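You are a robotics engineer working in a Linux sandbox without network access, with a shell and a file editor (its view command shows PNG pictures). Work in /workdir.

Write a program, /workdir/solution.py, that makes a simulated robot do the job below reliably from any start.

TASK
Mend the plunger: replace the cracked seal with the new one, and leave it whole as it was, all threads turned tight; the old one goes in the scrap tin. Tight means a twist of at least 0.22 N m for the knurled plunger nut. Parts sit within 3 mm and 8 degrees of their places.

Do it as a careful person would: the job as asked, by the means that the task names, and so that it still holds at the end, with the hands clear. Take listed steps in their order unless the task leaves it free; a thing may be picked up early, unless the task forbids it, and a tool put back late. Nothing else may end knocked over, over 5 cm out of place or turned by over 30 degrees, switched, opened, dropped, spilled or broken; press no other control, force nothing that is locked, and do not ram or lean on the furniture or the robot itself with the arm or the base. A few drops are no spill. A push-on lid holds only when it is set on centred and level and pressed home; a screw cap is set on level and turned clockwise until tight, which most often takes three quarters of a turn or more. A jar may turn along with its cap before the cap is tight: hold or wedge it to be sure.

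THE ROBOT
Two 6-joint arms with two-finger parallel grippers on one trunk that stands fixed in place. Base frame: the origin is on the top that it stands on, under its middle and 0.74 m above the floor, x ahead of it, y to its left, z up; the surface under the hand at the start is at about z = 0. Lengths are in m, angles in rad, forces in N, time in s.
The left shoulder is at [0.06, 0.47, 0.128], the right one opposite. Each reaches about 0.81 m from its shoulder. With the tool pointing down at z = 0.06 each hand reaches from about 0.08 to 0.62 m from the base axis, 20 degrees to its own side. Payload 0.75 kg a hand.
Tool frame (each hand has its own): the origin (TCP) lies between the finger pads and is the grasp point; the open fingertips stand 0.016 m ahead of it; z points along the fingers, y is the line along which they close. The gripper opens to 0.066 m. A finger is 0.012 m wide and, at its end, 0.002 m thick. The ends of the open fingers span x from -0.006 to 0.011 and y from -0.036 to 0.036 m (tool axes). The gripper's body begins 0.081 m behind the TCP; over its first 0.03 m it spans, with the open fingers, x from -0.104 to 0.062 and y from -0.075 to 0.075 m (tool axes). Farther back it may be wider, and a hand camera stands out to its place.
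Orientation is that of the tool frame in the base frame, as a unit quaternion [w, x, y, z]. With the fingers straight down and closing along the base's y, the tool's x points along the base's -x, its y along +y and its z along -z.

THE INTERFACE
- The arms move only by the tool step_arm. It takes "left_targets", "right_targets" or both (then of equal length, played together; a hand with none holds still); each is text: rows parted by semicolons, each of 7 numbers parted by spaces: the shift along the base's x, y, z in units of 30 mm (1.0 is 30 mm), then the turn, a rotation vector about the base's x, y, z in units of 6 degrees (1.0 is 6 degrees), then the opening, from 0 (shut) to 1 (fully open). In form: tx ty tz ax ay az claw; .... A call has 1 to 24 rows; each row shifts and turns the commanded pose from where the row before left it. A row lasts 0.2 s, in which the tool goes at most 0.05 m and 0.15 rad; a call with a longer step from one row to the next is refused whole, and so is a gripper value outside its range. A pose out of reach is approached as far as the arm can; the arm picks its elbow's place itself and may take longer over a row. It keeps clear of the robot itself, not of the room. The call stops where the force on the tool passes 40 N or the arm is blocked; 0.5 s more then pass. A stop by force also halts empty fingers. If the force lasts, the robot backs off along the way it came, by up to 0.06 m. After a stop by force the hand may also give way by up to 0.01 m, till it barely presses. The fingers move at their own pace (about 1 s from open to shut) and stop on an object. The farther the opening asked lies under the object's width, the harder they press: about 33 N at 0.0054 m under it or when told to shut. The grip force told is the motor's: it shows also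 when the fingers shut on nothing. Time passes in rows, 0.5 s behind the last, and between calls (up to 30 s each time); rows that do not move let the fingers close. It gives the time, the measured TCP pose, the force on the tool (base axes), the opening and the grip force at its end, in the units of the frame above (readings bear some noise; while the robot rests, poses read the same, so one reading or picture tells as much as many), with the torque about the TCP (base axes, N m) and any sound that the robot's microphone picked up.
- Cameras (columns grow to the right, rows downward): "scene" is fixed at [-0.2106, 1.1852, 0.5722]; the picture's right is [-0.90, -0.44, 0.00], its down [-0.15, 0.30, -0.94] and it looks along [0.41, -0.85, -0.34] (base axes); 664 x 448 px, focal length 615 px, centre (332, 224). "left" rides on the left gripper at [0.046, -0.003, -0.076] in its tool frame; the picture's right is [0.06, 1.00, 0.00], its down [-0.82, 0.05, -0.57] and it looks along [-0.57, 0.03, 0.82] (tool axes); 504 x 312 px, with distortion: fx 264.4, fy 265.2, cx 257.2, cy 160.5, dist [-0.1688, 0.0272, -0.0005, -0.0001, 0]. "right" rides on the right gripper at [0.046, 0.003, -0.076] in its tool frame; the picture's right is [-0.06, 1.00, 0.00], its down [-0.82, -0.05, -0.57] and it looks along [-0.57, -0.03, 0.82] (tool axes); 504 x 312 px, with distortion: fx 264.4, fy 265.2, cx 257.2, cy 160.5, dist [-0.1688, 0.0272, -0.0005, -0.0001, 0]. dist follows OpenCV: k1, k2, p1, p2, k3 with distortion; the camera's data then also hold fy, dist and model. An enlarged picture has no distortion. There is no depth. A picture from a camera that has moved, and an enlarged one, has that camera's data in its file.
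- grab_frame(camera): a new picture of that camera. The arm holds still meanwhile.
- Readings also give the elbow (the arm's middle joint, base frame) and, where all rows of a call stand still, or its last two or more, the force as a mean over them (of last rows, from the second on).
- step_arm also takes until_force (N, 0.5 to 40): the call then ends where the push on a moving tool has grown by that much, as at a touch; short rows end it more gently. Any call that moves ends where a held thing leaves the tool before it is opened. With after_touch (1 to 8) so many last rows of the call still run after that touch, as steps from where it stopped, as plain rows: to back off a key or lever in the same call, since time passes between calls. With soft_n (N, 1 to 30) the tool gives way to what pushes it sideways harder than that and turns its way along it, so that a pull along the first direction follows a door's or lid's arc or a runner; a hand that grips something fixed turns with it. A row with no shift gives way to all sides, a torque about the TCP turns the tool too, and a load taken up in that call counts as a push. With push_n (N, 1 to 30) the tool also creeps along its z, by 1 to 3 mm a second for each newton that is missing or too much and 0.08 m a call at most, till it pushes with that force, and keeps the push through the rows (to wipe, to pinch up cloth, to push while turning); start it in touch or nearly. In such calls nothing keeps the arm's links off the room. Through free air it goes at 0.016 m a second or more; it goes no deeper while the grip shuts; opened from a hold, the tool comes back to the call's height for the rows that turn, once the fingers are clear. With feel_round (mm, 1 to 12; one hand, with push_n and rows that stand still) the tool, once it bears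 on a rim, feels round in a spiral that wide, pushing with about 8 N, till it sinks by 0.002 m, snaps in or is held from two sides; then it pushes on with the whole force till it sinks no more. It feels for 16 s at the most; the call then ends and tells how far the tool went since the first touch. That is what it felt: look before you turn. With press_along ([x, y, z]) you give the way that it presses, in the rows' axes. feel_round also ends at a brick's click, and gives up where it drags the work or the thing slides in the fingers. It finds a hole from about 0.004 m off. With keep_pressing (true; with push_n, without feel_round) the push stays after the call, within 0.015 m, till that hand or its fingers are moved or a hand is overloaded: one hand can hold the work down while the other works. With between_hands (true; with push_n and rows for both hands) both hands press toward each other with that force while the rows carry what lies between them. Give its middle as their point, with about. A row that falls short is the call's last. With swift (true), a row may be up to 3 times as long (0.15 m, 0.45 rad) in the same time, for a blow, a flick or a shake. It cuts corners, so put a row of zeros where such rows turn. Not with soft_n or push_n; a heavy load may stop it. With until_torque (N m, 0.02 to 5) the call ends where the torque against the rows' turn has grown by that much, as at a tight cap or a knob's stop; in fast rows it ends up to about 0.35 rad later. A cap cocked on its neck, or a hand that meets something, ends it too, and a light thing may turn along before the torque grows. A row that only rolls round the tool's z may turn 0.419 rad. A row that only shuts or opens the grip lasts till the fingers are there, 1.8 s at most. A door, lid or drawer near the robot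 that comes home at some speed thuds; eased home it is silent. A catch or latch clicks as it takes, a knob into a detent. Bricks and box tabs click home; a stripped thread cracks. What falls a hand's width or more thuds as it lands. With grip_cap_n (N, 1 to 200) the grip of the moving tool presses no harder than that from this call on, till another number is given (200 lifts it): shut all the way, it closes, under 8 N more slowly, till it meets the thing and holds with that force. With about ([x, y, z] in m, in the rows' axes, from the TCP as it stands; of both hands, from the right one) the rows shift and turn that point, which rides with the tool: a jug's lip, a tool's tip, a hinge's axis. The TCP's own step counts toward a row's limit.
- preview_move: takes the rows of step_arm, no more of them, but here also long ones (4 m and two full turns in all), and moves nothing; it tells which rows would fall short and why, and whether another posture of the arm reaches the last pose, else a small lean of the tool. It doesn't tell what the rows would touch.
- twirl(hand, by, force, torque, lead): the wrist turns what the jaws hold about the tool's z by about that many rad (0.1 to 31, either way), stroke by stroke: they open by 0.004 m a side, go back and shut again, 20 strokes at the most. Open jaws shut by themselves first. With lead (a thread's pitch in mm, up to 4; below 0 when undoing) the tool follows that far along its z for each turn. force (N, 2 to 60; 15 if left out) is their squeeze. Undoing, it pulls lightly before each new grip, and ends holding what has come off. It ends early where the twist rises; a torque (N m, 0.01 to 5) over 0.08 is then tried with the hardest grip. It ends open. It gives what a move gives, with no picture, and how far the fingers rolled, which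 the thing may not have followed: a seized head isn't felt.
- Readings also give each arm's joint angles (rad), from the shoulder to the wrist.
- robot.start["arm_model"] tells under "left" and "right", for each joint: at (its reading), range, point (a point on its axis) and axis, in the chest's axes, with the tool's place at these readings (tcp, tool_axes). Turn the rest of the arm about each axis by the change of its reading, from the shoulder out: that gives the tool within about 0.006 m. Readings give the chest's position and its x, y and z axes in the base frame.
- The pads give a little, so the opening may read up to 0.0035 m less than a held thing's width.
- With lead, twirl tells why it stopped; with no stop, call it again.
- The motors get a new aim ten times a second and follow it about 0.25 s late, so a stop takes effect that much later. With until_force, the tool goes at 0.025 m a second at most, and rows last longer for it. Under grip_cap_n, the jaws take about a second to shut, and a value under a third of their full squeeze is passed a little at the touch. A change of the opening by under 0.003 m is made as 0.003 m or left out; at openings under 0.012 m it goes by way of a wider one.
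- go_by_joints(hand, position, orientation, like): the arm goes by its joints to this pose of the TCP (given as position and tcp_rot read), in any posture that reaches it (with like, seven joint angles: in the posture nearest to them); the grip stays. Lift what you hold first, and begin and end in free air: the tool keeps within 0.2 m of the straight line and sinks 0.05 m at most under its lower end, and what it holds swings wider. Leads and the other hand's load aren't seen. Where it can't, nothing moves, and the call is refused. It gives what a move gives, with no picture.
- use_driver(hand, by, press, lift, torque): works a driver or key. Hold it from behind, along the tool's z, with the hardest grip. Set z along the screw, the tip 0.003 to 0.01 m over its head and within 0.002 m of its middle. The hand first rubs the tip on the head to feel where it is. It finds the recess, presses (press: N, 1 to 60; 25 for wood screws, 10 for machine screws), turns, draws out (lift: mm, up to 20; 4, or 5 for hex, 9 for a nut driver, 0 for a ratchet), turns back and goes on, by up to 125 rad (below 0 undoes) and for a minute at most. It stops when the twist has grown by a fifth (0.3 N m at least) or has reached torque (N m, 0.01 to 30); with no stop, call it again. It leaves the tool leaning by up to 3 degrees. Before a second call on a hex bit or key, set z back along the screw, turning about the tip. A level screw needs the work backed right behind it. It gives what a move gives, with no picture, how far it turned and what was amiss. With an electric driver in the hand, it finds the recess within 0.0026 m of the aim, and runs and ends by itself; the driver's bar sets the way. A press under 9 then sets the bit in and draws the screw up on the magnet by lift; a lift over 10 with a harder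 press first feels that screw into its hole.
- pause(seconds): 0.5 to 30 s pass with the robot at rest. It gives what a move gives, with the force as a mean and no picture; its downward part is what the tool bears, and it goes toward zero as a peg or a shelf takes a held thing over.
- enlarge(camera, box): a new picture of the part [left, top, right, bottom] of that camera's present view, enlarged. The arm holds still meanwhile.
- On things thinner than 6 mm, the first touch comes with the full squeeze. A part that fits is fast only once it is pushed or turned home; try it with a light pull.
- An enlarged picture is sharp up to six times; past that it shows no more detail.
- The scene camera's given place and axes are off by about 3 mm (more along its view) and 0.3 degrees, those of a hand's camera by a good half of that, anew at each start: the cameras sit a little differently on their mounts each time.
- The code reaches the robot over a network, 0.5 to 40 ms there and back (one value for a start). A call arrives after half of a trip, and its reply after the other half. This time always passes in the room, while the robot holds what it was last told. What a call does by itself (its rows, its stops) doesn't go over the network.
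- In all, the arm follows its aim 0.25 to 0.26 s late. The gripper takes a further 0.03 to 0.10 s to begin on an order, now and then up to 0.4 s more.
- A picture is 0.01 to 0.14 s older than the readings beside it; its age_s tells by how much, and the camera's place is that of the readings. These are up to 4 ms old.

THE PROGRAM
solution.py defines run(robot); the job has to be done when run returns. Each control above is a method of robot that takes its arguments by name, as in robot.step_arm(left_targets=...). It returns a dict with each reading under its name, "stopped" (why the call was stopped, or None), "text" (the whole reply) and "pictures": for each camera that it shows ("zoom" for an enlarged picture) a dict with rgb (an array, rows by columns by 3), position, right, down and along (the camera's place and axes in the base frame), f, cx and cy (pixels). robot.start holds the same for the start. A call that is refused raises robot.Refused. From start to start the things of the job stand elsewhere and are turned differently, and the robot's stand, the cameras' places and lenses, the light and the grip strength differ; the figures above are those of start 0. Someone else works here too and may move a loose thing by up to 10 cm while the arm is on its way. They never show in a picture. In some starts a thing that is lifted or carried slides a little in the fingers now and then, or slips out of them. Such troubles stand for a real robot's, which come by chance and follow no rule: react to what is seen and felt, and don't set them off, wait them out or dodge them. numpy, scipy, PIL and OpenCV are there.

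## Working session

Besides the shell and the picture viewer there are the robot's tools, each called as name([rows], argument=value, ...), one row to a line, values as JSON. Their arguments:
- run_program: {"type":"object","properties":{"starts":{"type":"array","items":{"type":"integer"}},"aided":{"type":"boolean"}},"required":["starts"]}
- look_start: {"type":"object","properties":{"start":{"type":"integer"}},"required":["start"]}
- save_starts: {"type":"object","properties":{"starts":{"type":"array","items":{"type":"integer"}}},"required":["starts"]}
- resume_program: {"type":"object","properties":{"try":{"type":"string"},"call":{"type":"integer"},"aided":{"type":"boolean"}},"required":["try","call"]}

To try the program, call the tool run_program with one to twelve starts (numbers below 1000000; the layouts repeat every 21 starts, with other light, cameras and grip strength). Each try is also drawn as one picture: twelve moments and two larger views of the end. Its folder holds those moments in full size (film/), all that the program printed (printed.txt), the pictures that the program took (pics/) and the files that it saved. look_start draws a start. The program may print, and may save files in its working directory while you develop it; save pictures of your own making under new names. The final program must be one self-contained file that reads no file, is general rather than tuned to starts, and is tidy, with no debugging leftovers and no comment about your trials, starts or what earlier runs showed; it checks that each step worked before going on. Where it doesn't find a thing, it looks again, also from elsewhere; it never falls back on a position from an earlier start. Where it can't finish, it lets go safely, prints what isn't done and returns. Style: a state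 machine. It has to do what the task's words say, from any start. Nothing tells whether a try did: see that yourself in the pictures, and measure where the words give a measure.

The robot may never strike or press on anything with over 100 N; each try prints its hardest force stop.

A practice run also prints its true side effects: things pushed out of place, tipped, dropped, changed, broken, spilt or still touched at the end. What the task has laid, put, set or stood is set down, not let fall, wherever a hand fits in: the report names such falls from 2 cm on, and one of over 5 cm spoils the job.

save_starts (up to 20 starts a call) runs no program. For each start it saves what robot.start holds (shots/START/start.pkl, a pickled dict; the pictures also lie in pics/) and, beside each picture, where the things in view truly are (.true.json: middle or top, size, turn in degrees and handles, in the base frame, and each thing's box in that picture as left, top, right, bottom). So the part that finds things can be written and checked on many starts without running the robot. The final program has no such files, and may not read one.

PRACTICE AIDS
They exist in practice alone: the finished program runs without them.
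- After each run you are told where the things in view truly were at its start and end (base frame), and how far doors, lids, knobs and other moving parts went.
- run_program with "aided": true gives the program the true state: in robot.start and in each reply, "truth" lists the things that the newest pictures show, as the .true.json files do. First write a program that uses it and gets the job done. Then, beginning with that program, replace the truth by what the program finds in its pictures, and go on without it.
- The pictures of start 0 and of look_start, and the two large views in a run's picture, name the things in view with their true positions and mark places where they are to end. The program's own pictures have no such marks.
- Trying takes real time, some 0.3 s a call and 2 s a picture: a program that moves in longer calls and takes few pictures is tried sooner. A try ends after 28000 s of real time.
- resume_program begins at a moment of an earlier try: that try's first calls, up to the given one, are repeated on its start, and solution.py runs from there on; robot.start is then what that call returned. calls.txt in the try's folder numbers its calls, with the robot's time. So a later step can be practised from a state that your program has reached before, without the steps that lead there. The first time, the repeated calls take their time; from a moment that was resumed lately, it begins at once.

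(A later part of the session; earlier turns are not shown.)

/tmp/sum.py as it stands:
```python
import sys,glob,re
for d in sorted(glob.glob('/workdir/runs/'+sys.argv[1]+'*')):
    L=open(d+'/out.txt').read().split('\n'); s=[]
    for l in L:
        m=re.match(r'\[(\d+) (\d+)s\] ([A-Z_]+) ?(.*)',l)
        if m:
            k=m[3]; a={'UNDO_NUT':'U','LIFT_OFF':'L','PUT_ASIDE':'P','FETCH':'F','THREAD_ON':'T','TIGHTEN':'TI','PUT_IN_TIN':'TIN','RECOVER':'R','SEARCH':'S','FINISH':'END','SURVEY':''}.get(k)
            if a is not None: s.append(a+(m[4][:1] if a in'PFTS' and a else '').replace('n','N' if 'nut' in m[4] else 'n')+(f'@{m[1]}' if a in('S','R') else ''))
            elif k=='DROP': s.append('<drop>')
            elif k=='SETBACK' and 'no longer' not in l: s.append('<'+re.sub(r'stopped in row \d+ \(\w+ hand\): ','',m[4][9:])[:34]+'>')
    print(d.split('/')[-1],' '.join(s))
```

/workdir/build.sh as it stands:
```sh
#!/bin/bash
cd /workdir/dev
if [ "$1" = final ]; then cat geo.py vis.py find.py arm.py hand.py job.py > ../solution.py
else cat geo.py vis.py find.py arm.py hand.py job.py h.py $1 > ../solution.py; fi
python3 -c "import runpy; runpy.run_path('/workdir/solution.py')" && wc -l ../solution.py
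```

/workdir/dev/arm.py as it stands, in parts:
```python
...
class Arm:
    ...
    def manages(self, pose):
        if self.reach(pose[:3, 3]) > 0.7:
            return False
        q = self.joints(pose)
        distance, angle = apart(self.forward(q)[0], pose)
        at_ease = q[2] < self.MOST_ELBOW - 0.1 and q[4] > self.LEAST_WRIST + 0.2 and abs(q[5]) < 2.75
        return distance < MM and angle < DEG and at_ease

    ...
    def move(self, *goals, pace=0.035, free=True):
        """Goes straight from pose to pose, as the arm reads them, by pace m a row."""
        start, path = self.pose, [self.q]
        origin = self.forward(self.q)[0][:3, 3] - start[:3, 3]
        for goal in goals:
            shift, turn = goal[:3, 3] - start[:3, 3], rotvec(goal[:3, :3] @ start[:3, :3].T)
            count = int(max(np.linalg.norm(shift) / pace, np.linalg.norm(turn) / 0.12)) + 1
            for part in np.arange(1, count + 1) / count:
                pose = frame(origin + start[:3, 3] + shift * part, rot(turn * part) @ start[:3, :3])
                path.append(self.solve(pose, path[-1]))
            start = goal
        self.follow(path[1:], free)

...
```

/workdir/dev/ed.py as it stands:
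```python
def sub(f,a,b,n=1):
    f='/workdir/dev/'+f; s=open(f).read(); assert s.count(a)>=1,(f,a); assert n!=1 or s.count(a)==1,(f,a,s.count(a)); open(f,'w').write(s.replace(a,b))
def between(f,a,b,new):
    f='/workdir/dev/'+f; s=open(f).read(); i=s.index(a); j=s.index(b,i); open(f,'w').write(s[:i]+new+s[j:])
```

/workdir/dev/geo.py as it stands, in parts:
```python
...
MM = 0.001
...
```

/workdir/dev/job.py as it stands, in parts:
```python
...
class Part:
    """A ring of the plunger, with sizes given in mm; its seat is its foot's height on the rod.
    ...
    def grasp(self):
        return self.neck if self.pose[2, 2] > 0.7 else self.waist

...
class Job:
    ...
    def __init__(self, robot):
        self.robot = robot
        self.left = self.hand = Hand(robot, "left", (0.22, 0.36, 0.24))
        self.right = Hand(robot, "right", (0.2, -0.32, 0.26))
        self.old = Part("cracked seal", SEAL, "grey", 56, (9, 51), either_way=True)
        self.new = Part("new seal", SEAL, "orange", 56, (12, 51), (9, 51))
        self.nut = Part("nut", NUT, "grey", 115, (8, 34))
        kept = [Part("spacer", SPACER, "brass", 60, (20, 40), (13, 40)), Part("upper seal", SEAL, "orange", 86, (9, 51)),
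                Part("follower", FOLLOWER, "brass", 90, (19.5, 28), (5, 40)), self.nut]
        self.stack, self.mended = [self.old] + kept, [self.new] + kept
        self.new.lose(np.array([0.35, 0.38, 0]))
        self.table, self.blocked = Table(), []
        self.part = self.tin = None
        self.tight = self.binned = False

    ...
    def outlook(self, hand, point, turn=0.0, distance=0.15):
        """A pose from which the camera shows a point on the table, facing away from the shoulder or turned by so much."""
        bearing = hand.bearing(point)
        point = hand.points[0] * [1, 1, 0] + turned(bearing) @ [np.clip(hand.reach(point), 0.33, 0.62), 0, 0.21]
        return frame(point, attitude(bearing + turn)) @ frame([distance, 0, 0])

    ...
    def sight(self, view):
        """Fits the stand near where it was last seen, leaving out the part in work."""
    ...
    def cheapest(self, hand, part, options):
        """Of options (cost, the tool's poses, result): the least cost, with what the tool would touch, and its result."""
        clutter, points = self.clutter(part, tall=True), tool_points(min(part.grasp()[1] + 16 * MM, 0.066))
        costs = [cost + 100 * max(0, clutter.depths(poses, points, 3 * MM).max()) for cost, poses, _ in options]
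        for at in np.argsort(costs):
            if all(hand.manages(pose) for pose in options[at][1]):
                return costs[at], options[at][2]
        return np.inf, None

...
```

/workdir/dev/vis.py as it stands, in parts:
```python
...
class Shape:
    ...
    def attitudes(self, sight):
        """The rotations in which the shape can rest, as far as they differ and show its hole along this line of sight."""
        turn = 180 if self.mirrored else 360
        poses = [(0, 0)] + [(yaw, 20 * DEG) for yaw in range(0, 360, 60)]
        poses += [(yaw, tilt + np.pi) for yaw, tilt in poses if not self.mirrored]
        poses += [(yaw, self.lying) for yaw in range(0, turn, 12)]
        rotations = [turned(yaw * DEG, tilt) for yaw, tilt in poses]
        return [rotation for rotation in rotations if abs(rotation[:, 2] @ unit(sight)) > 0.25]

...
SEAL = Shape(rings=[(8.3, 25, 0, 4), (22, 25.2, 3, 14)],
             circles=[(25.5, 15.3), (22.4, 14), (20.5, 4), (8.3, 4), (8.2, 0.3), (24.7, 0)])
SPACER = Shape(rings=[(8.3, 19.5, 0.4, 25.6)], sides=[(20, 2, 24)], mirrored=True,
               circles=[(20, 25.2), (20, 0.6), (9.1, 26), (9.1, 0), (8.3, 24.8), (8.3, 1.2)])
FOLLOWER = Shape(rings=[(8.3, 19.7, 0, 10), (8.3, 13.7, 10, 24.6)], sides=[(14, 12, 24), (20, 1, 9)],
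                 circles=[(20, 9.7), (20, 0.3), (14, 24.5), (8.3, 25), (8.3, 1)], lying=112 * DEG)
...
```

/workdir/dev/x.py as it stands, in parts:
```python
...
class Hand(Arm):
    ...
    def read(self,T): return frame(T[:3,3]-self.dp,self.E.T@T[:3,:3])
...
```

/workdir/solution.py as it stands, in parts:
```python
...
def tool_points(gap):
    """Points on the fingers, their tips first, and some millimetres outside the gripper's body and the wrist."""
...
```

```bash
cd /workdir; python3 /tmp/sum.py 021 | cut -c1-420; grep -n "DROP\|INVERT\|SETBACK\|PLAN\|identify.*True\|release.*seal\|locate.*False" runs/021_start16/out.txt | cut -c1-200 | head -30; grep -n "candidates upper" runs/021_start16/out.txt | head -5 | cut -c1-200
```

```text
021_start12  Sn@5 U PN L Pf L <drop> R@103 Su@108 L <drop> R@131 Ss@136 Fs Ps L Pc Fn Pn Fn <drop> R@207 Sn@213 Fn Tn Fs Ts Fu Su@261 Fu Pu Fu Tu Ff Tf FN TN TI Fc TIN END
021_start15  Sn@5 U <drop> R@88 SN@94 L Pf Ff <drop> R@126 Sf@132 Ff Pf Ff Pf L Pu L <drop> R@206 Ss@211 Fs Ps L Pc Fn Tn Fs Ts Fu Tu Ff Tf FN TN <the nut is upside down')> R@409 PN FN PN FN PN FN TN TI Fc TIN END
021_start16  Sn@5 U PN FN PN FN PN SN@115 L <drop> R@133 Sf@138 Ff Pf L Pu L Ps L Pc Fn <drop> R@231 Sn@236 Fn Tn Fs Ts Fu Su@302 <the upper seal is not to be seen w> R@409 Su@415 <the upper seal is not to be seen w> R@538 Su@544
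021_start18  Sn@5 U PN L Pf L Pu Fu <drop> R@130 Su@136 Fu Su@143 L Ps L <drop> R@183 Sc@188 Fn <drop> R@213 Sn@218 <the force on the tool passed its l> R@225 Fn <the force on the tool passed its l> R@233 Fn Sn@242 Fn Pn Fn Tn Fs Ts Fu Su@318 Fu Pu Fu Tu Ff Tf FN TN TI Fc TIN END
021_start20  Sn@3 U <drop> R@85 SN@91 FN PN L Pf L Pu L <drop> R@162 Ss@168 Fs Ps L <drop> R@209 Sc@214 Fn Tn Fs Ts Fu Tu Ff Tf FN TN TI Fc Pc Fc TIN END
021_start3  Sn@5 U <drop> R@77 SN@82 L <drop> R@99 Sf@104 L Pu Fu <drop> R@140 Su@146 L Ps L Pc Fn Tn Fs Ts Fu Su@237 Fu Pu Fu Tu Ff Tf FN PN FN TN TI Fc TIN END
021_start5  Sn@5 U PN L <drop> R@83 Sf@88 Ff Pf L <drop> R@133 Su@139 L Ps L <drop> R@172 Sc@177 Fn Tn Fs Ts Fu Tu Ff Tf FN SN@281 FN TN TI Fc Pc Fc TIN END
021_start9  Sn@5 U PN L Pf Ff <drop> R@118 Sf@124 L <drop> R@150 Su@156 Fu Pu L <drop> R@190 Ss@195 Fs Ps L Pc Fn Tn Fs Ts Fu Tu Ff Tf FN TN TI Fc TIN END
1:[0 0s] PLAN {'invert': {np.str_('nut')}, 'drop': {'new seal', 'follower'}}
9:[8 12s]    identify new seal True [329.  403.5  -1.2] [328.4 403.5  10. ] t0/164 m0.97
56:[75 110s] INVERT nut
90:[115 169s] INVERTED nut er nut[167, 139, 8]t180/44.0
93:[118 175s]    identify nut True [174.2 140.    0.1] [173.9 140.4   1.7] t0/123 m0.90
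100:[129 192s] DROP follower board [314.  334.7 102.4] yaw 47 lean 68
109:[149 242s]    identify follower True [325.5 326.4   1.8] [324.9 331.7   9.2] t114/-141 m0.87
133:[183 307s]    release upper seal [167.5 209.4  -0.2] t0/136 lead [ 0. -0.  0.  0. -1. -0.]
153:[218 351s]    release cracked seal [203.6  -5.9   0.1] t0/153 lead [ 0. -0.  0.  2. -3.  0.]
160:[228 367s] DROP new seal table [167.9   2.3 148.5] yaw -144 lean 52
165:[241 396s]    identify new seal True [168.  216.3  -0.9] [173.6 210.6  -0.3] t180/127 m0.84
184:[268 432s]    release new seal [376.4 129.9  57.2] t1/144 lead [-0.5 30.   0.7 -0.7  1.1 -1. ]
206:[302 465s]    locate upper seal False [168.1 210.3   0.5] t0/-140 m0.00 seal[638, -26, 28]t90/47.0 seal[377, 131, 64] d seal[206, -4, 8]
264:[409 801s] SETBACK Setback('the upper seal is not to be seen within reach')
277:[441 876s]    identify upper seal True [407.1  94.9  11.9] [400.9 104.   13.4] t161/-16 m0.62
279:[443 885s]    locate upper seal False [400.9 104.   13.4] t161/-16 m0.07 seal[638, -26, 28]t90/47.0 seal[377, 131, 64] d seal[206, -4, 8]
322:[538 1192s] SETBACK Setback('the upper seal is not to be seen within reach')
208:[304 470s]    candidates upper seal [] seal[638, -26, 28]t90/47.0 seal[377, 131, 64] d seal[206, -4, 8]
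209:[306 474s]    candidates upper seal [] seal[638, -26, 28]t90/47.0 seal[377, 131, 64] d seal[206, -4, 8]
210:[308 480s]    candidates upper seal [] seal[638, -26, 28]t90/47.0 seal[377, 131, 64] d seal[206, -4, 8]
211:[310 490s]    candidates upper seal ['[407.1  95.6  11.4]'] seal[638, -26, 28]t90/47.0 seal[377, 131, 64] d seal[206, -4, 8]
213:[313 503s]    candidates upper seal ['[388.5 125.6  -0.9]'] seal[638, -26, 28]t90/47.0 seal[377, 131, 64] d seal[206, -4, 8]
```

```bash
cd /workdir; n=$(grep -n "passed its limit" runs/021_start18/out.txt | head -1 | cut -d: -f1); sed -n "$((n-14)),$((n+34))p" runs/021_start18/out.txt | cut -c1-200
```

```text
[195 307s]    plan_grip left [ 152.5 -123.2   19.7] yaw -81 lean 8
[195 307s] FETCH new seal
[198 317s]    locate new seal True [383.7 420.7   8.8] t0/-173 m0.88 seal[384, 421, 17] seal[341, 303, 17]t180/48.0 d seal[153, -121, 8]t180/121.0
[206 325s]    settle [1.3 0.7 0.6] -> [0.8 0.9 0.7] 7
[207 327s]    take new seal [ 1.4 -0.  21.1] p1 0.0489 31.9
[209 328s]    hold True [ 1.3 -0.1 21.6] p0.8 s0.82/221 gap 0.0489
[209 328s] DROP new seal plate [340.   71.9 109.4] yaw 9 lean 69
[213 338s] RECOVER new seal
[218 348s] SEARCH new seal
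[220 352s]    candidates new seal ['[360.9  84.2  20.8]'] seal[357, 77, 40]t62/168.0 seal[341, 303, 17]t180/48.0 d seal[153, -121, 8]t180/121.0
[221 352s]    identify new seal False [360.9  84.2  20.8] m0.62
[223 359s]    candidates new seal ['[363.2  82.4  20. ]'] seal[357, 77, 40]t62/168.0 seal[341, 303, 17]t180/48.0 d seal[153, -121, 8]t180/121.0
[224 359s]    identify new seal True [363.2  82.4  20. ] [366.   74.9  12.6] t149/-88 m0.67
[224 359s]    plan_grip left [366.2  68.9  40.7] yaw -88 lean -16
[225 367s]   !! ['stopped in row 11 (left hand): the force on the tool passed its limit at 58 N (the readings are from after the stop); the commanded pose is now the measured one']
[225 367s] SETBACK Setback('stopped in row 11 (left hand): the force on the tool passed its limit at 58 N (the readings are from after the stop); the commanded pose is now the measured one')
[225 367s] RECOVER new seal
[231 375s] FETCH new seal
[231 375s]    plan_grip left [366.2  68.9  40.7] yaw -88 lean -16
[233 382s]   !! ['stopped in row 2 (left hand): the force on the tool passed its limit at 47 N (the readings are from after the stop); the commanded pose is now the measured one']
[233 382s] SETBACK Setback('stopped in row 2 (left hand): the force on the tool passed its limit at 47 N (the readings are from after the stop); the commanded pose is now the measured one')
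[233 382s] RECOVER new seal
[239 391s] FETCH new seal
[239 391s]    plan_grip left [366.2  68.9  40.7] yaw -88 lean -16
[242 397s]    locate new seal False [366.   74.9  12.6] t149/-88 m0.22 seal[356, 77, 40]t62/168.0 seal[341, 303, 17]t180/48.0 d seal[153, -121, 8]t180/121.0
[242 397s] SEARCH new seal
[244 401s]    candidates new seal ['[361.9  83.4  20.2]'] seal[357, 77, 40]t62/168.0 seal[341, 303, 17]t180/48.0 d seal[153, -121, 8]t180/121.0
[245 401s]    identify new seal True [361.9  83.4  20.2] [365.9  75.3  -0.2] t80/146 m0.59
[245 401s]    plan_grip left [363.2  77.1  36.8] yaw -34 lean 24
[247 410s]    locate new seal True [356.4  75.8  13.3] t66/140 m0.79 seal[357, 77, 40]t62/168.0 seal[341, 303, 17]t180/48.0 d seal[153, -121, 8]t180/121.0
[247 410s]    plan_grip left [355.1  76.9  50.7] yaw -40 lean 16
[249 413s]    locate new seal True [356.5  76.3  13.6] t63/141 m0.80 seal[357, 77, 40]t62/168.0 seal[341, 303, 17]t180/48.0 d seal[153, -121, 8]t180/121.0
[249 413s]    plan_grip left [356.4  76.4  50.9] yaw -39 lean 8
[249 413s] FETCH new seal
[249 413s]    plan_grip left [356.4  76.4  50.9] yaw -39 lean 8
[251 416s]    locate new seal True [356.6  76.   13.6] t62/141 m0.80 seal[357, 77, 40]t62/168.0 seal[341, 303, 17]t180/48.0 d seal[153, -121, 8]t180/121.0
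[251 416s]    plan_grip left [356.5  76.1  50.4] yaw -39 lean 8
[253 420s]    settle [-1.6  2.  -1.6] -> [ 0.5 -0.8  0.9] 1
[254 421s]    take new seal [-8.6 -0.  14.2] p56 0.0483 32.7
[256 422s]    hold True [-8.6  0.2 14.3] p56.4 s0.88/205 gap 0.0483
[256 422s] PUT_ASIDE new seal
[258 426s]    hold True [-8.4  0.2 14.2] p56.4 s0.79/204 gap 0.0483
[258 426s]    rest [156. 126.   0.] t24/106 tool [156.8 122.6  26.9] yaw -74 lean -32 room 51
[261 431s]    release new seal [156.3 127.2  -1. ] t24/106 lead [ 0.  1. -0.  0. -0.  0.]
[265 436s]    locate new seal True [155.8 123.2   0.6] t0/-104 m0.89 seal[156, 124, 8] seal[341, 303, 17]t180/48.0 d seal[153, -121, 8]t180/121.0
[265 436s] FETCH new seal
[267 438s]    locate new seal True [155.8 123.1   0.4] t0/-0 m0.88 seal[156, 124, 8] seal[341, 303, 17]t180/48.0 d seal[153, -121, 8]t180/121.0
[269 442s]    settle [-1.2  3.6 -4.3] -> [0.1 0.3 1.3] 1
[270 444s]    take new seal [ 1.2  0.  20.2] p1 0.0483 32.8
```

```bash
cd /workdir/dev; python3 - <<'E'
from ed import *
sub('job.py','''        """Of options (cost, the tool's poses, result): the least cost, with what the tool would touch, and its result."""
        clutter, points = self.clutter(part, tall=True), tool_points(min(part.grasp()[1] + 16 * MM, 0.066))
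        costs = [cost + 100 * max(0, clutter.depths(poses, points, 3 * MM).max()) for cost, poses, _ in options]
        for at in np.argsort(costs):
            if all(hand.manages(pose) for pose in options[at][1]):
''','''        """Of options (cost, the tool's poses, result): the least cost and its result.

        Brushing a thing adds to the cost; running deep into one rules the option out.
        """
        clutter, points = self.clutter(part, tall=True), tool_points(min(part.grasp()[1] + 16 * MM, 0.066))
        depths = np.array([max(0, clutter.depths(poses, points, 3 * MM).max()) for _, poses, _ in options])
        costs = [cost for cost, _, _ in options] + 100 * depths
        for at in np.argsort(costs):
            if depths[at] < 0.022 and all(hand.manages(pose) for pose in options[at][1]):
''')
sub('arm.py','''        """Goes straight from pose to pose, as the arm reads them, by pace m a row."""
''','''        """Goes straight from pose to pose, as the arm reads them, by pace m a row and gently downward."""
''')
sub('arm.py','''            count = int(max(np.linalg.norm(shift) / pace, np.linalg.norm(turn) / 0.12)) + 1
''','''            count = int(max(np.linalg.norm(shift) / pace, -shift[2] / 0.02, np.linalg.norm(turn) / 0.12)) + 1
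''')
s=open('geo.py').read()
open('geo.py','w').write('''"""Mends the plunger: replaces its cracked seal with the new one and puts the cracked one in the scrap tin.

The left hand unscrews the nut, lifts the rings off the rod one by one and stands them on bare table.
It then threads the new seal and the kept rings back on in their order and turns the nut tight.
The right hand takes the cracked seal to the tin.

Things are found by fitting models of their edges to the hand cameras' pictures. The stand, which
is upright on the table, also shows how far the tool's true pose lies from the arm's readings.
Job is the state machine; a step that fails raises Setback, after which it takes stock and goes on.
"""

'''+s)
E
cd ..; ./build.sh final; awk 'length>120{print FILENAME": "FNR": "length}' solution.py; python3 -m pyflakes solution.py 2>&1 | head; grep -n "open(\|print(" solution.py
```

```text
1731 ../solution.py
solution.py: 143: 122
solution.py: 1021: 121
solution.py: 1319: 122
python3.13: No module named pyflakes
1039:                print(f"Setback in {state.__name__}: {setback}")
1242:        print("Done: the new seal is in, the nut is tight and the cracked seal lies in the tin.")
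1248:        print("Not done:", ", ".join(undone))
```

```bash
cd /workdir; sed -n '143p;1021p;1319p' solution.py; cd dev; python3 - <<'E'
from ed import *
sub('vis.py','''        """The rotations in which the shape can rest, as far as they differ and show its hole along this line of sight."""''','''        """The rotations in which the shape can rest, where they differ and show its hole along this line of sight."""''')
sub('job.py','''        kept = [Part("spacer", SPACER, "brass", 60, (20, 40), (13, 40)), Part("upper seal", SEAL, "orange", 86, (9, 51)),
                Part("follower", FOLLOWER, "brass", 90, (19.5, 28), (5, 40)), self.nut]''','''        kept = [Part("spacer", SPACER, "brass", 60, (20, 40), (13, 40)),
                Part("upper seal", SEAL, "orange", 86, (9, 51)),
                Part("follower", FOLLOWER, "brass", 90, (19.5, 28), (5, 40)), self.nut]''')
sub('job.py','''        """A pose from which the camera shows a point on the table, facing away from the shoulder or turned by so much."""''','''        """A pose from which the camera shows a point on the table, facing away from the shoulder but for a turn."""''')
E
cd ..; ./build.sh final; awk 'length>120' solution.py; cp solution.py keep/sol_022_final.py; ./build.sh
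```

```text
        """The rotations in which the shape can rest, as far as they differ and show its hole along this line of sight."""
        kept = [Part("spacer", SPACER, "brass", 60, (20, 40), (13, 40)), Part("upper seal", SEAL, "orange", 86, (9, 51)),
        """A pose from which the camera shows a point on the table, facing away from the shoulder or turned by so much."""
1732 ../solution.py
1874 ../solution.py
```

run_program(starts=[105,107,109,111,113,114,116,118,120,122,124,125])

```text
start 105: the program ran to its end; ended at 455 s after 374 calls; force stops 0; side effects: none; picture: runs/022_start105/film.png
truly, at the start (base frame, m): plunger stand middle [0.397, 0.114, 0.065], turned -64.0 degrees; seal middle [0.325, 0.449, 0.017], turned 119.0 degrees; brass spacer middle [0.397, 0.114, 0.073], turned -64.0 degrees; seal middle [0.397, 0.114, 0.094], turned -64.0 degrees; brass follower middle [0.397, 0.114, 0.102], turned -64.0 degrees; knurled plunger nut middle [0.397, 0.114, 0.123], turned -64.0 degrees; cracked seal middle [0.397, 0.114, 0.064], turned -64.0 degrees; scrap tin top [0.381, -0.098, 0.004], turned -115.0 degrees; scrap tin middle [0.381, -0.098, 0.018], turned -115.0 degrees; plunger parts board middle [0.333, 0.39, 0.008], turned -90.0 degrees; plunger leaflet middle [0.621, 0.088, 0.133], turned -90.0 degrees
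truly, at the end (base frame, m): plunger stand middle [0.397, 0.114, 0.065], turned -64.0 degrees; seal middle [0.397, 0.114, 0.064], turned 137.0 degrees; brass spacer middle [0.397, 0.114, 0.073], turned -87.0 degrees; seal middle [0.396, 0.114, 0.094], turned -81.0 degrees; brass follower middle [0.397, 0.113, 0.102], turned -64.0 degrees; knurled plunger nut middle [0.397, 0.114, 0.123], turned 137.0 degrees; cracked seal middle [0.381, -0.095, 0.012], turned -39.0 degrees; scrap tin top [0.381, -0.098, 0.004], turned -115.0 degrees; plunger parts board middle [0.332, 0.39, 0.008], turned -90.0 degrees; brown shorts middle [0.311, -0.482, 0.032], its own corners (two of the hem, then the upper outer ends) [[0.268, -0.443, 0.001], [0.288, -0.55, 0.001], [0.316, -0.561, 0.023], [0.225, -0.45, 0.001]], the middle of its top edge [0.325, -0.562, 0.051], 21% lying open; scrap tin middle [0.381, -0.098, 0.018], turned -115.0 degrees; filter bowl middle [0.321, 0.485, -0.162], turned -90.0 degrees; filter parts board middle [0.206, 0.4, -0.194], turned -90.0 degrees
Done: the new seal is in, the nut is tight and the cracked seal lies in the tin.
cpu 33 looks 67

start 107: the program ran to its end; ended at 489 s after 394 calls; force stops 0; side effects: none; picture: runs/022_start107/film.png
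truly, at the start (base frame, m): plunger stand middle [0.388, 0.065, 0.065], turned -118.0 degrees; seal middle [0.438, 0.37, 0.017], turned 121.0 degrees; brass spacer middle [0.388, 0.065, 0.073], turned -118.0 degrees; seal middle [0.388, 0.065, 0.094], turned -118.0 degrees; brass follower middle [0.388, 0.065, 0.102], turned -118.0 degrees; knurled plunger nut middle [0.388, 0.065, 0.123], turned -118.0 degrees; cracked seal middle [0.388, 0.065, 0.064], turned -118.0 degrees; scrap tin top [0.362, -0.118, 0.004], turned -85.0 degrees; scrap tin middle [0.362, -0.118, 0.018], turned -85.0 degrees; plunger parts board middle [0.333, 0.34, 0.008], turned -90.0 degrees; plunger leaflet middle [0.619, 0.074, 0.133], turned -89.0 degrees
truly, at the end (base frame, m): plunger stand middle [0.388, 0.065, 0.065], turned -118.0 degrees; seal middle [0.389, 0.065, 0.064], turned 143.0 degrees; brass spacer middle [0.388, 0.065, 0.073], turned -135.0 degrees; seal middle [0.388, 0.065, 0.094], turned -135.0 degrees; brass follower middle [0.388, 0.065, 0.102], turned -120.0 degrees; knurled plunger nut middle [0.388, 0.065, 0.123], turned 36.0 degrees; cracked seal middle [0.365, -0.112, 0.012], turned -99.0 degrees; scrap tin top [0.362, -0.118, 0.004], turned -85.0 degrees; plunger parts board middle [0.333, 0.34, 0.008], turned -90.0 degrees; brown shorts middle [0.311, -0.532, 0.032], its own corners (two of the hem, then the upper outer ends) [[0.268, -0.493, 0.001], [0.288, -0.6, 0.001], [0.316, -0.611, 0.023], [0.225, -0.5, 0.001]], the middle of its top edge [0.324, -0.612, 0.051], 21% lying open; scrap tin middle [0.362, -0.118, 0.018], turned -85.0 degrees
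Done: the new seal is in, the nut is tight and the cracked seal lies in the tin.
cpu 33 looks 70

start 109: the program ran to its end; ended at 468 s after 394 calls; force stops 0; side effects: none; picture: runs/022_start109/film.png
truly, at the start (base frame, m): plunger stand middle [0.397, 0.109, 0.065], turned -98.0 degrees; seal middle [0.394, 0.371, 0.017], turned 90.0 degrees; brass spacer middle [0.397, 0.109, 0.073], turned -98.0 degrees; seal middle [0.397, 0.109, 0.094], turned -98.0 degrees; brass follower middle [0.397, 0.109, 0.102], turned -98.0 degrees; knurled plunger nut middle [0.397, 0.109, 0.123], turned -98.0 degrees; cracked seal middle [0.397, 0.109, 0.064], turned -98.0 degrees; scrap tin top [0.341, -0.084, 0.004], turned -71.0 degrees; scrap tin middle [0.341, -0.084, 0.018], turned -71.0 degrees; plunger parts board middle [0.325, 0.382, 0.008], turned -93.0 degrees; plunger leaflet middle [0.61, 0.114, 0.133], turned -91.0 degrees
truly, at the end (base frame, m): plunger stand middle [0.397, 0.109, 0.065], turned -98.0 degrees; seal middle [0.397, 0.109, 0.064], turned 104.0 degrees; brass spacer middle [0.397, 0.109, 0.073], turned -96.0 degrees; seal middle [0.397, 0.109, 0.094], turned -113.0 degrees; brass follower middle [0.397, 0.109, 0.102], turned -114.0 degrees; knurled plunger nut middle [0.397, 0.109, 0.123], turned 50.0 degrees; cracked seal middle [0.342, -0.083, 0.012], turned -67.0 degrees; scrap tin top [0.341, -0.084, 0.004], turned -71.0 degrees; plunger parts board middle [0.325, 0.382, 0.008], turned -93.0 degrees; brown shorts middle [0.311, -0.482, 0.032], its own corners (two of the hem, then the upper outer ends) [[0.268, -0.443, 0.001], [0.288, -0.55, 0.001], [0.316, -0.561, 0.023], [0.225, -0.45, 0.001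]], the middle of its top edge [0.324, -0.562, 0.051], 21% lying open; scrap tin middle [0.341, -0.084, 0.018], turned -71.0 degrees
Done: the new seal is in, the nut is tight and the cracked seal lies in the tin.
cpu 32 looks 71

start 111: the program ran to its end; ended at 667 s after 591 calls; force stops 0; side effects: none; picture: runs/022_start111/film.png
truly, at the start (base frame, m): plunger stand middle [0.428, 0.156, 0.065], turned -92.0 degrees; seal middle [0.386, 0.415, 0.017], turned -111.0 degrees; brass spacer middle [0.428, 0.156, 0.073], turned -92.0 degrees; seal middle [0.428, 0.156, 0.094], turned -92.0 degrees; brass follower middle [0.428, 0.156, 0.102], turned -92.0 degrees; knurled plunger nut middle [0.428, 0.156, 0.123], turned -92.0 degrees; cracked seal middle [0.428, 0.156, 0.064], turned -92.0 degrees; scrap tin top [0.361, -0.076, 0.004], turned -115.0 degrees; brown shorts middle [0.311, -0.482, 0.032], its own corners (two of the hem, then the upper outer ends) [[0.268, -0.443, 0.001], [0.288, -0.55, 0.001], [0.316, -0.561, 0.023], [0.225, -0.45, 0.001]], the middle of its top edge [0.324, -0.562, 0.051], 21% lying open; plunger parts board middle [0.329, 0.399, 0.008], turned -93.0 degrees; plunger leaflet middle [0.613, 0.12, 0.133], turned -90.0 degrees; scrap tin middle [0.361, -0.076, 0.018], turned -115.0 degrees
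truly, at the end (base frame, m): plunger stand middle [0.418, 0.173, 0.065], turned -85.0 degrees; seal middle [0.418, 0.173, 0.064], turned -74.0 degrees; brass spacer middle [0.418, 0.173, 0.073], turned -108.0 degrees; seal middle [0.417, 0.173, 0.094], turned -101.0 degrees; brass follower middle [0.418, 0.172, 0.102], turned -101.0 degrees; knurled plunger nut middle [0.418, 0.173, 0.123], turned 49.0 degrees; cracked seal middle [0.361, -0.079, 0.012], turned -77.0 degrees; scrap tin top [0.361, -0.076, 0.004], turned -115.0 degrees; plunger parts board middle [0.329, 0.399, 0.008], turned -93.0 degrees; brown shorts middle [0.311, -0.482, 0.032], its own corners (two of the hem, then the upper outer ends) [[0.268, -0.443, 0.001], [0.288, -0.55, 0.001], [0.316, -0.561, 0.023], [0.225, -0.45, 0.001]], the middle of its top edge [0.324, -0.562, 0.051], 21% lying open; scrap tin middle [0.361, -0.076, 0.018], turned -115.0 degrees
Done: the new seal is in, the nut is tight and the cracked seal lies in the tin.
cpu 37 looks 103

start 113: the program ran to its end; ended at 459 s after 395 calls; force stops 0; side effects: none; picture: runs/022_start113/film.png
truly, at the start (base frame, m): plunger stand middle [0.387, 0.137, 0.065], turned -89.0 degrees; seal middle [0.328, 0.451, 0.017], turned -153.0 degrees; brass spacer middle [0.387, 0.137, 0.073], turned -89.0 degrees; seal middle [0.387, 0.137, 0.094], turned -89.0 degrees; brass follower middle [0.387, 0.137, 0.102], turned -89.0 degrees; knurled plunger nut middle [0.387, 0.137, 0.123], turned -89.0 degrees; cracked seal middle [0.387, 0.137, 0.064], turned -89.0 degrees; scrap tin top [0.359, -0.071, 0.004], turned -111.0 degrees; scrap tin middle [0.359, -0.071, 0.018], turned -111.0 degrees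; plunger parts board middle [0.331, 0.394, 0.008], turned -90.0 degrees; plunger leaflet middle [0.613, 0.124, 0.133], turned -91.0 degrees
truly, at the end (base frame, m): plunger stand middle [0.386, 0.137, 0.065], turned -90.0 degrees; seal middle [0.387, 0.137, 0.064], turned -137.0 degrees; seal middle [0.387, 0.136, 0.094], turned -92.0 degrees; brass follower middle [0.386, 0.136, 0.102], turned -108.0 degrees; knurled plunger nut middle [0.386, 0.137, 0.123], turned -45.0 degrees; cracked seal middle [0.358, -0.069, 0.012], turned -60.0 degrees; scrap tin top [0.359, -0.071, 0.004], turned -111.0 degrees; plunger parts board middle [0.331, 0.394, 0.008], turned -90.0 degrees; brown shorts middle [0.311, -0.482, 0.032], its own corners (two of the hem, then the upper outer ends) [[0.268, -0.443, 0.001], [0.288, -0.55, 0.001], [0.316, -0.561, 0.023], [0.225, -0.45, 0.001]], the middle of its top edge [0.324, -0.562, 0.051], 21% lying open; scrap tin middle [0.359, -0.071, 0.018], turned -111.0 degrees
Done: the new seal is in, the nut is tight and the cracked seal lies in the tin.
cpu 32 looks 70

start 114: the program ran to its end; ended at 514 s after 452 calls; force stops 0; side effects: none; picture: runs/022_start114/film.png
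truly, at the start (base frame, m): plunger stand middle [0.407, 0.142, 0.065], turned -100.0 degrees; seal middle [0.432, 0.482, 0.017], turned 159.0 degrees; brass spacer middle [0.407, 0.142, 0.073], turned -100.0 degrees; seal middle [0.407, 0.142, 0.094], turned -100.0 degrees; brass follower middle [0.407, 0.142, 0.102], turned -100.0 degrees; knurled plunger nut middle [0.407, 0.142, 0.123], turned -100.0 degrees; cracked seal middle [0.407, 0.142, 0.064], turned -100.0 degrees; scrap tin top [0.364, -0.084, 0.004], turned -85.0 degrees; scrap tin middle [0.364, -0.084, 0.018], turned -85.0 degrees; plunger leaflet middle [0.613, 0.12, 0.133], turned -90.0 degrees; plunger parts board middle [0.33, 0.436, 0.008], turned -92.0 degrees
truly, at the end (base frame, m): plunger stand middle [0.407, 0.142, 0.065], turned -100.0 degrees; seal middle [0.408, 0.141, 0.064], turned -173.0 degrees; brass spacer middle [0.408, 0.141, 0.073], turned -126.0 degrees; seal middle [0.408, 0.141, 0.094], turned -101.0 degrees; brass follower middle [0.408, 0.141, 0.102], turned -118.0 degrees; knurled plunger nut middle [0.407, 0.142, 0.123], turned 92.0 degrees; cracked seal middle [0.365, -0.083, 0.012], turned -79.0 degrees; scrap tin top [0.364, -0.084, 0.004], turned -85.0 degrees; plunger parts board middle [0.33, 0.436, 0.008], turned -92.0 degrees; brown shorts middle [0.311, -0.482, 0.032], its own corners (two of the hem, then the upper outer ends) [[0.268, -0.443, 0.001], [0.288, -0.55, 0.001], [0.316, -0.561, 0.023], [0.225, -0.45, 0.001]], the middle of its top edge [0.324, -0.562, 0.051], 21% lying open; scrap tin middle [0.364, -0.084, 0.018], turned -85.0 degrees
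Done: the new seal is in, the nut is tight and the cracked seal lies in the tin.
cpu 33 looks 73

start 116: the program ran to its end; ended at 468 s after 381 calls; force stops 0; side effects: none; picture: runs/022_start116/film.png
truly, at the start (base frame, m): plunger stand middle [0.389, 0.151, 0.065], turned -128.0 degrees; seal middle [0.337, 0.481, 0.017], turned -147.0 degrees; brass spacer middle [0.389, 0.151, 0.073], turned -128.0 degrees; seal middle [0.389, 0.151, 0.094], turned -128.0 degrees; brass follower middle [0.389, 0.151, 0.102], turned -128.0 degrees; knurled plunger nut middle [0.389, 0.151, 0.123], turned -128.0 degrees; cracked seal middle [0.389, 0.151, 0.064], turned -128.0 degrees; scrap tin top [0.384, -0.037, 0.004], turned -94.0 degrees; scrap tin middle [0.384, -0.037, 0.018], turned -94.0 degrees; plunger parts board middle [0.333, 0.44, 0.008], turned -90.0 degrees; plunger leaflet middle [0.619, 0.168, 0.133], turned -90.0 degrees; brown shorts middle [0.311, -0.432, 0.032], its own corners (two of the hem, then the upper outer ends) [[0.268, -0.393, 0.001], [0.288, -0.5, 0.001], [0.316, -0.511, 0.023], [0.225, -0.4, 0.001]], the middle of its top edge [0.325, -0.512, 0.051], 21% lying open
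truly, at the end (base frame, m): plunger stand middle [0.389, 0.151, 0.065], turned -128.0 degrees; seal middle [0.389, 0.151, 0.064], turned -120.0 degrees; brass spacer middle [0.389, 0.151, 0.073], turned -159.0 degrees; seal middle [0.389, 0.151, 0.094], turned -155.0 degrees; brass follower middle [0.389, 0.151, 0.102], turned -151.0 degrees; knurled plunger nut middle [0.389, 0.151, 0.123], turned 30.0 degrees; cracked seal middle [0.387, -0.036, 0.012], turned -102.0 degrees; scrap tin top [0.384, -0.037, 0.004], turned -94.0 degrees; plunger parts board middle [0.333, 0.44, 0.008], turned -90.0 degrees; brown shorts middle [0.311, -0.432, 0.032], its own corners (two of the hem, then the upper outer ends) [[0.268, -0.393, 0.001], [0.288, -0.5, 0.001], [0.316, -0.511, 0.023], [0.225, -0.4, 0.001]], the middle of its top edge [0.325, -0.512, 0.051], 21% lying open; scrap tin middle [0.384, -0.037, 0.018], turned -94.0 degrees
Done: the new seal is in, the nut is tight and the cracked seal lies in the tin.
cpu 32 looks 68

start 118: the program ran to its end; ended at 525 s after 469 calls; force stops 0; side effects: none; picture: runs/022_start118/film.png
truly, at the start (base frame, m): plunger stand middle [0.38, 0.04, 0.065], turned -76.0 degrees; seal middle [0.31, 0.233, 0.017], turned 32.0 degrees; brass spacer middle [0.38, 0.04, 0.073], turned -76.0 degrees; seal middle [0.38, 0.04, 0.094], turned -76.0 degrees; brass follower middle [0.38, 0.04, 0.102], turned -76.0 degrees; knurled plunger nut middle [0.38, 0.04, 0.123], turned -76.0 degrees; cracked seal middle [0.38, 0.04, 0.064], turned -76.0 degrees; scrap tin top [0.399, -0.151, 0.004], turned -95.0 degrees; scrap tin middle [0.399, -0.151, 0.018], turned -95.0 degrees; plunger parts board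 middle [0.333, 0.34, 0.008], turned -90.0 degrees; plunger leaflet middle [0.612, 0.082, 0.133], turned -90.0 degrees
truly, at the end (base frame, m): plunger stand middle [0.38, 0.04, 0.065], turned -76.0 degrees; seal middle [0.38, 0.04, 0.064], turned 52.0 degrees; brass spacer middle [0.38, 0.04, 0.073], turned -98.0 degrees; seal middle [0.38, 0.04, 0.094], turned -83.0 degrees; brass follower middle [0.38, 0.04, 0.102], turned -76.0 degrees; knurled plunger nut middle [0.38, 0.04, 0.123], turned 87.0 degrees; cracked seal middle [0.399, -0.149, 0.012], turned -61.0 degrees; scrap tin top [0.399, -0.151, 0.004], turned -95.0 degrees; plunger parts board middle [0.333, 0.34, 0.008], turned -90.0 degrees; brown shorts middle [0.311, -0.532, 0.032], its own corners (two of the hem, then the upper outer ends) [[0.268, -0.493, 0.001], [0.288, -0.6, 0.001], [0.316, -0.611, 0.023], [0.225, -0.5, 0.001]], the middle of its top edge [0.325, -0.612, 0.051], 21% lying open; scrap tin middle [0.399, -0.151, 0.018], turned -95.0 degrees
Done: the new seal is in, the nut is tight and the cracked seal lies in the tin.
cpu 40 looks 79

start 120: the program ran to its end; ended at 492 s after 418 calls; force stops 0; side effects: none; picture: runs/022_start120/film.png
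truly, at the start (base frame, m): plunger stand middle [0.399, 0.144, 0.065], turned -107.0 degrees; seal middle [0.383, 0.35, 0.017], turned 178.0 degrees; brass spacer middle [0.399, 0.144, 0.073], turned -107.0 degrees; seal middle [0.399, 0.144, 0.094], turned -107.0 degrees; brass follower middle [0.399, 0.144, 0.102], turned -107.0 degrees; knurled plunger nut middle [0.399, 0.144, 0.123], turned -107.0 degrees; cracked seal middle [0.399, 0.144, 0.064], turned -107.0 degrees; scrap tin top [0.424, -0.061, 0.004], turned -98.0 degrees; scrap tin middle [0.424, -0.061, 0.018], turned -98.0 degrees; plunger parts board middle [0.333, 0.39, 0.008], turned -90.0 degrees; plunger leaflet middle [0.621, 0.097, 0.133], turned -90.0 degrees
truly, at the end (base frame, m): plunger stand middle [0.399, 0.144, 0.065], turned -107.0 degrees; seal middle [0.399, 0.144, 0.064], turned -159.0 degrees; brass spacer middle [0.399, 0.144, 0.073], turned -139.0 degrees; seal middle [0.399, 0.144, 0.094], turned -152.0 degrees; cracked seal middle [0.424, -0.061, 0.012], turned -87.0 degrees; scrap tin top [0.424, -0.061, 0.004], turned -98.0 degrees; plunger parts board middle [0.333, 0.39, 0.008], turned -90.0 degrees; brown shorts middle [0.311, -0.482, 0.032], its own corners (two of the hem, then the upper outer ends) [[0.268, -0.443, 0.001], [0.288, -0.55, 0.001], [0.316, -0.561, 0.023], [0.225, -0.45, 0.001]], the middle of its top edge [0.324, -0.562, 0.051], 21% lying open; scrap tin middle [0.424, -0.061, 0.018], turned -98.0 degrees; filter parts board middle [0.206, 0.4, -0.194], turned -90.0 degrees
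Done: the new seal is in, the nut is tight and the cracked seal lies in the tin.
cpu 35 looks 71

start 122: the program ran to its end; ended at 465 s after 387 calls; force stops 0; side effects: none; picture: runs/022_start122/film.png
truly, at the start (base frame, m): plunger stand middle [0.402, 0.124, 0.065], turned -75.0 degrees; seal middle [0.329, 0.393, 0.017], turned 80.0 degrees; brass spacer middle [0.402, 0.124, 0.073], turned -75.0 degrees; seal middle [0.402, 0.124, 0.094], turned -75.0 degrees; brass follower middle [0.402, 0.124, 0.102], turned -75.0 degrees; knurled plunger nut middle [0.402, 0.124, 0.123], turned -75.0 degrees; cracked seal middle [0.402, 0.124, 0.064], turned -75.0 degrees; scrap tin top [0.399, -0.09, 0.004], turned -58.0 degrees; scrap tin middle [0.399, -0.09, 0.018], turned -58.0 degrees; plunger parts board middle [0.334, 0.436, 0.008], turned -90.0 degrees; plunger leaflet middle [0.617, 0.087, 0.133], turned -91.0 degrees
truly, at the end (base frame, m): plunger stand middle [0.402, 0.124, 0.065], turned -75.0 degrees; seal middle [0.402, 0.124, 0.064], turned 94.0 degrees; brass spacer middle [0.402, 0.124, 0.073], turned -106.0 degrees; seal middle [0.401, 0.124, 0.094], turned -76.0 degrees; brass follower middle [0.401, 0.124, 0.102], turned -91.0 degrees; knurled plunger nut middle [0.402, 0.124, 0.123], turned 146.0 degrees; cracked seal middle [0.398, -0.091, 0.012], turned -54.0 degrees; scrap tin top [0.399, -0.09, 0.004], turned -58.0 degrees; plunger parts board middle [0.334, 0.436, 0.008], turned -90.0 degrees; brown shorts middle [0.311, -0.482, 0.032], its own corners (two of the hem, then the upper outer ends) [[0.268, -0.443, 0.001], [0.288, -0.55, 0.001], [0.316, -0.561, 0.023], [0.225, -0.45, 0.001]],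 the middle of its top edge [0.325, -0.562, 0.051], 21% lying open; scrap tin middle [0.399, -0.09, 0.018], turned -58.0 degrees
Done: the new seal is in, the nut is tight and the cracked seal lies in the tin.
cpu 32 looks 69

start 124: the program ran to its end; ended at 470 s after 389 calls; force stops 0; side effects: none; picture: runs/022_start124/film.png
truly, at the start (base frame, m): plunger stand middle [0.388, 0.066, 0.065], turned -73.0 degrees; seal middle [0.324, 0.281, 0.017], turned 95.0 degrees; brass spacer middle [0.388, 0.066, 0.073], turned -73.0 degrees; seal middle [0.388, 0.066, 0.094], turned -73.0 degrees; brass follower middle [0.388, 0.066, 0.102], turned -73.0 degrees; knurled plunger nut middle [0.388, 0.066, 0.123], turned -73.0 degrees; cracked seal middle [0.388, 0.066, 0.064], turned -73.0 degrees; scrap tin top [0.342, -0.141, 0.004], turned -70.0 degrees; scrap tin middle [0.342, -0.141, 0.018], turned -70.0 degrees; plunger parts board middle [0.333, 0.34, 0.008], turned -90.0 degrees; plunger leaflet middle [0.618, 0.073, 0.133], turned -88.0 degrees
truly, at the end (base frame, m): plunger stand middle [0.388, 0.068, 0.065], turned -72.0 degrees; seal middle [0.388, 0.067, 0.064], turned 111.0 degrees; brass spacer middle [0.389, 0.067, 0.073], turned -88.0 degrees; seal middle [0.388, 0.068, 0.094], turned -87.0 degrees; brass follower middle [0.388, 0.068, 0.102], turned -71.0 degrees; knurled plunger nut middle [0.388, 0.068, 0.123], turned 96.0 degrees; cracked seal middle [0.342, -0.141, 0.012], turned -47.0 degrees; scrap tin top [0.342, -0.141, 0.004], turned -70.0 degrees; plunger parts board middle [0.333, 0.34, 0.008], turned -90.0 degrees; brown shorts middle [0.311, -0.532, 0.032], its own corners (two of the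 hem, then the upper outer ends) [[0.268, -0.493, 0.001], [0.288, -0.6, 0.001], [0.316, -0.611, 0.023], [0.225, -0.5, 0.001]], the middle of its top edge [0.325, -0.612, 0.051], 21% lying open; scrap tin middle [0.342, -0.141, 0.018], turned -70.0 degrees; filter parts board middle [0.206, 0.35, -0.194], turned -90.0 degrees
Done: the new seal is in, the nut is tight and the cracked seal lies in the tin.
cpu 34 looks 69

start 125: the program ran to its end; ended at 525 s after 410 calls; force stops 0; side effects: none; picture: runs/022_start125/film.png
truly, at the start (base frame, m): plunger stand middle [0.409, 0.186, 0.065], turned -105.0 degrees; seal middle [0.443, 0.551, 0.017], turned -164.0 degrees; brass spacer middle [0.409, 0.186, 0.073], turned -105.0 degrees; seal middle [0.409, 0.186, 0.094], turned -105.0 degrees; brass follower middle [0.409, 0.186, 0.102], turned -105.0 degrees; knurled plunger nut middle [0.409, 0.186, 0.123], turned -105.0 degrees; cracked seal middle [0.409, 0.186, 0.064], turned -105.0 degrees; scrap tin top [0.332, 0.006, 0.004], turned -101.0 degrees; scrap tin middle [0.332, 0.006, 0.018], turned -101.0 degrees; plunger leaflet middle [0.613, 0.22, 0.133], turned -90.0 degrees; brown shorts middle [0.311, -0.382, 0.032], its own corners (two of the hem, then the upper outer ends) [[0.268, -0.343, 0.001], [0.288, -0.45, 0.001], [0.316, -0.461, 0.023], [0.225, -0.35, 0.001]], the middle of its top edge [0.325, -0.462, 0.051], 21% lying open; plunger parts board middle [0.333, 0.518, 0.008], turned -90.0 degrees
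truly, at the end (base frame, m): plunger stand middle [0.409, 0.186, 0.065], turned -105.0 degrees; seal middle [0.409, 0.186, 0.064], turned -143.0 degrees; brass spacer middle [0.409, 0.186, 0.073], turned -136.0 degrees; seal middle [0.409, 0.186, 0.094], turned -107.0 degrees; brass follower middle [0.409, 0.186, 0.102], turned -100.0 degrees; knurled plunger nut middle [0.409, 0.186, 0.123], turned 76.0 degrees; cracked seal middle [0.333, 0.008, 0.012], turned -79.0 degrees; scrap tin top [0.332, 0.006, 0.004], turned -101.0 degrees; brown shorts middle [0.311, -0.382, 0.032], its own corners (two of the hem, then the upper outer ends) [[0.268, -0.343, 0.001], [0.288, -0.45, 0.001], [0.316, -0.461, 0.023], [0.225, -0.35, 0.001]], the middle of its top edge [0.325, -0.462, 0.051], 21% lying open; plunger parts board middle [0.333, 0.518, 0.008], turned -90.0 degrees; scrap tin middle [0.332, 0.006, 0.018], turned -101.0 degrees; plunger leaflet middle [0.613, 0.22, 0.133], turned -90.0 degrees
truly, parts that move: jar sealer switch turns from 0 (shut) to 50 (open) degrees: -0 at the start, -0 to -0 on the way, -0 at the end
Setback in thread_on: stopped in row 4 (left hand): the held thing left the tool; the commanded pose is now the measured one
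Done: the new seal is in, the nut is tight and the cracked seal lies in the tin.
cpu 51 looks 77
```

```bash
cd /workdir; python3 /tmp/sum.py 022 | cut -c1-300; grep "on_rod nut\|pull_tight" runs/022_start120/out.txt | tail -3; ls runs/022_start120 runs/022_start120/film
```

```text
022_start105  Sn@5 U PN L Pf L Pu L Ps L Pc Fn Tn Fs Ts Fu Tu Ff Tf FN TN TI Fc TIN END
022_start107  Sn@5 U PN L Pf L Pu L Ps L Pc Fn Tn Fs Ts Fu Tu Ff Tf FN TN TI Fc TIN END
022_start109  Sn@5 U PN L Pf L Pu L Ps L Pc Fn Tn Fs Ts Fu Tu Ff Tf FN TN TI Fc TIN END
022_start111  Sn@5 U PN L Pf L Pu L Ps L Pc Fn Tn Fs Ts Fu Tu Ff Tf FN TN TI TI TI TI TI TI TI TI TI TI TI TI Fc TIN END
022_start113  Sn@5 U PN L Pf L Pu L Ps L Pc Fn Tn Fs Ts Fu Tu Ff Tf FN TN TI Fc TIN END
022_start114  Sn@5 U PN L Pf L Pu L Ps L Pc Fn Tn Fs Ts Fu Tu Ff Tf FN TN TI Fc TIN END
022_start116  Sn@5 U PN L Pf L Pu L Ps L Pc Fn Tn Fs Ts Fu Tu Ff Tf FN TN TI Fc TIN END
022_start118  Sn@5 U PN L Pf L Pu L Ps L Pc Fn Tn Fs Ts Fu Tu Ff Tf FN TN TI Fc TIN END
022_start120  Sn@5 U PN L Pf L Pu L Ps L Pc Fn Tn Fs Ts Fu Tu Ff Tf FN TN TI Fc TIN END
022_start122  Sn@5 U PN L Pf L Pu L Ps L Pc Fn Tn Fs Ts Fu Tu Ff Tf FN TN TI Fc TIN END
022_start124  Sn@5 U PN L Pf L Pu L Ps L Pc Fn Tn Fs Ts Fu Tu Ff Tf FN TN TI Fc TIN END
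022_start125  Sn@5 U PN L Pf L Pu L Ps L Pc Fn Tn Fs Ts Fu Tu Ff Tf <the held thing left the tool; the > R@226 Sf@232 Ff Tf FN TN TI Fc TIN END
[374 435s]    on_rod nut True [  0.3  -0.8 117. ] s0.87/143
[392 451s]    pull_tight True
[397 455s]    on_rod nut True [ -1.    0.5 116.5] s0.88/147
runs/022_start120:
calls.txt
ck.pkl
film
film.png
log.pkl
moves.txt
out.txt
pics
printed.txt
solution.py
start.pkl

runs/022_start120/film:
00_0s.png
01_30s.png
02_56s.png
03_79s.png
04_102s.png
05_129s.png
06_173s.png
07_213s.png
08_266s.png
09_330s.png
10_409s.png
11_492s.png
```

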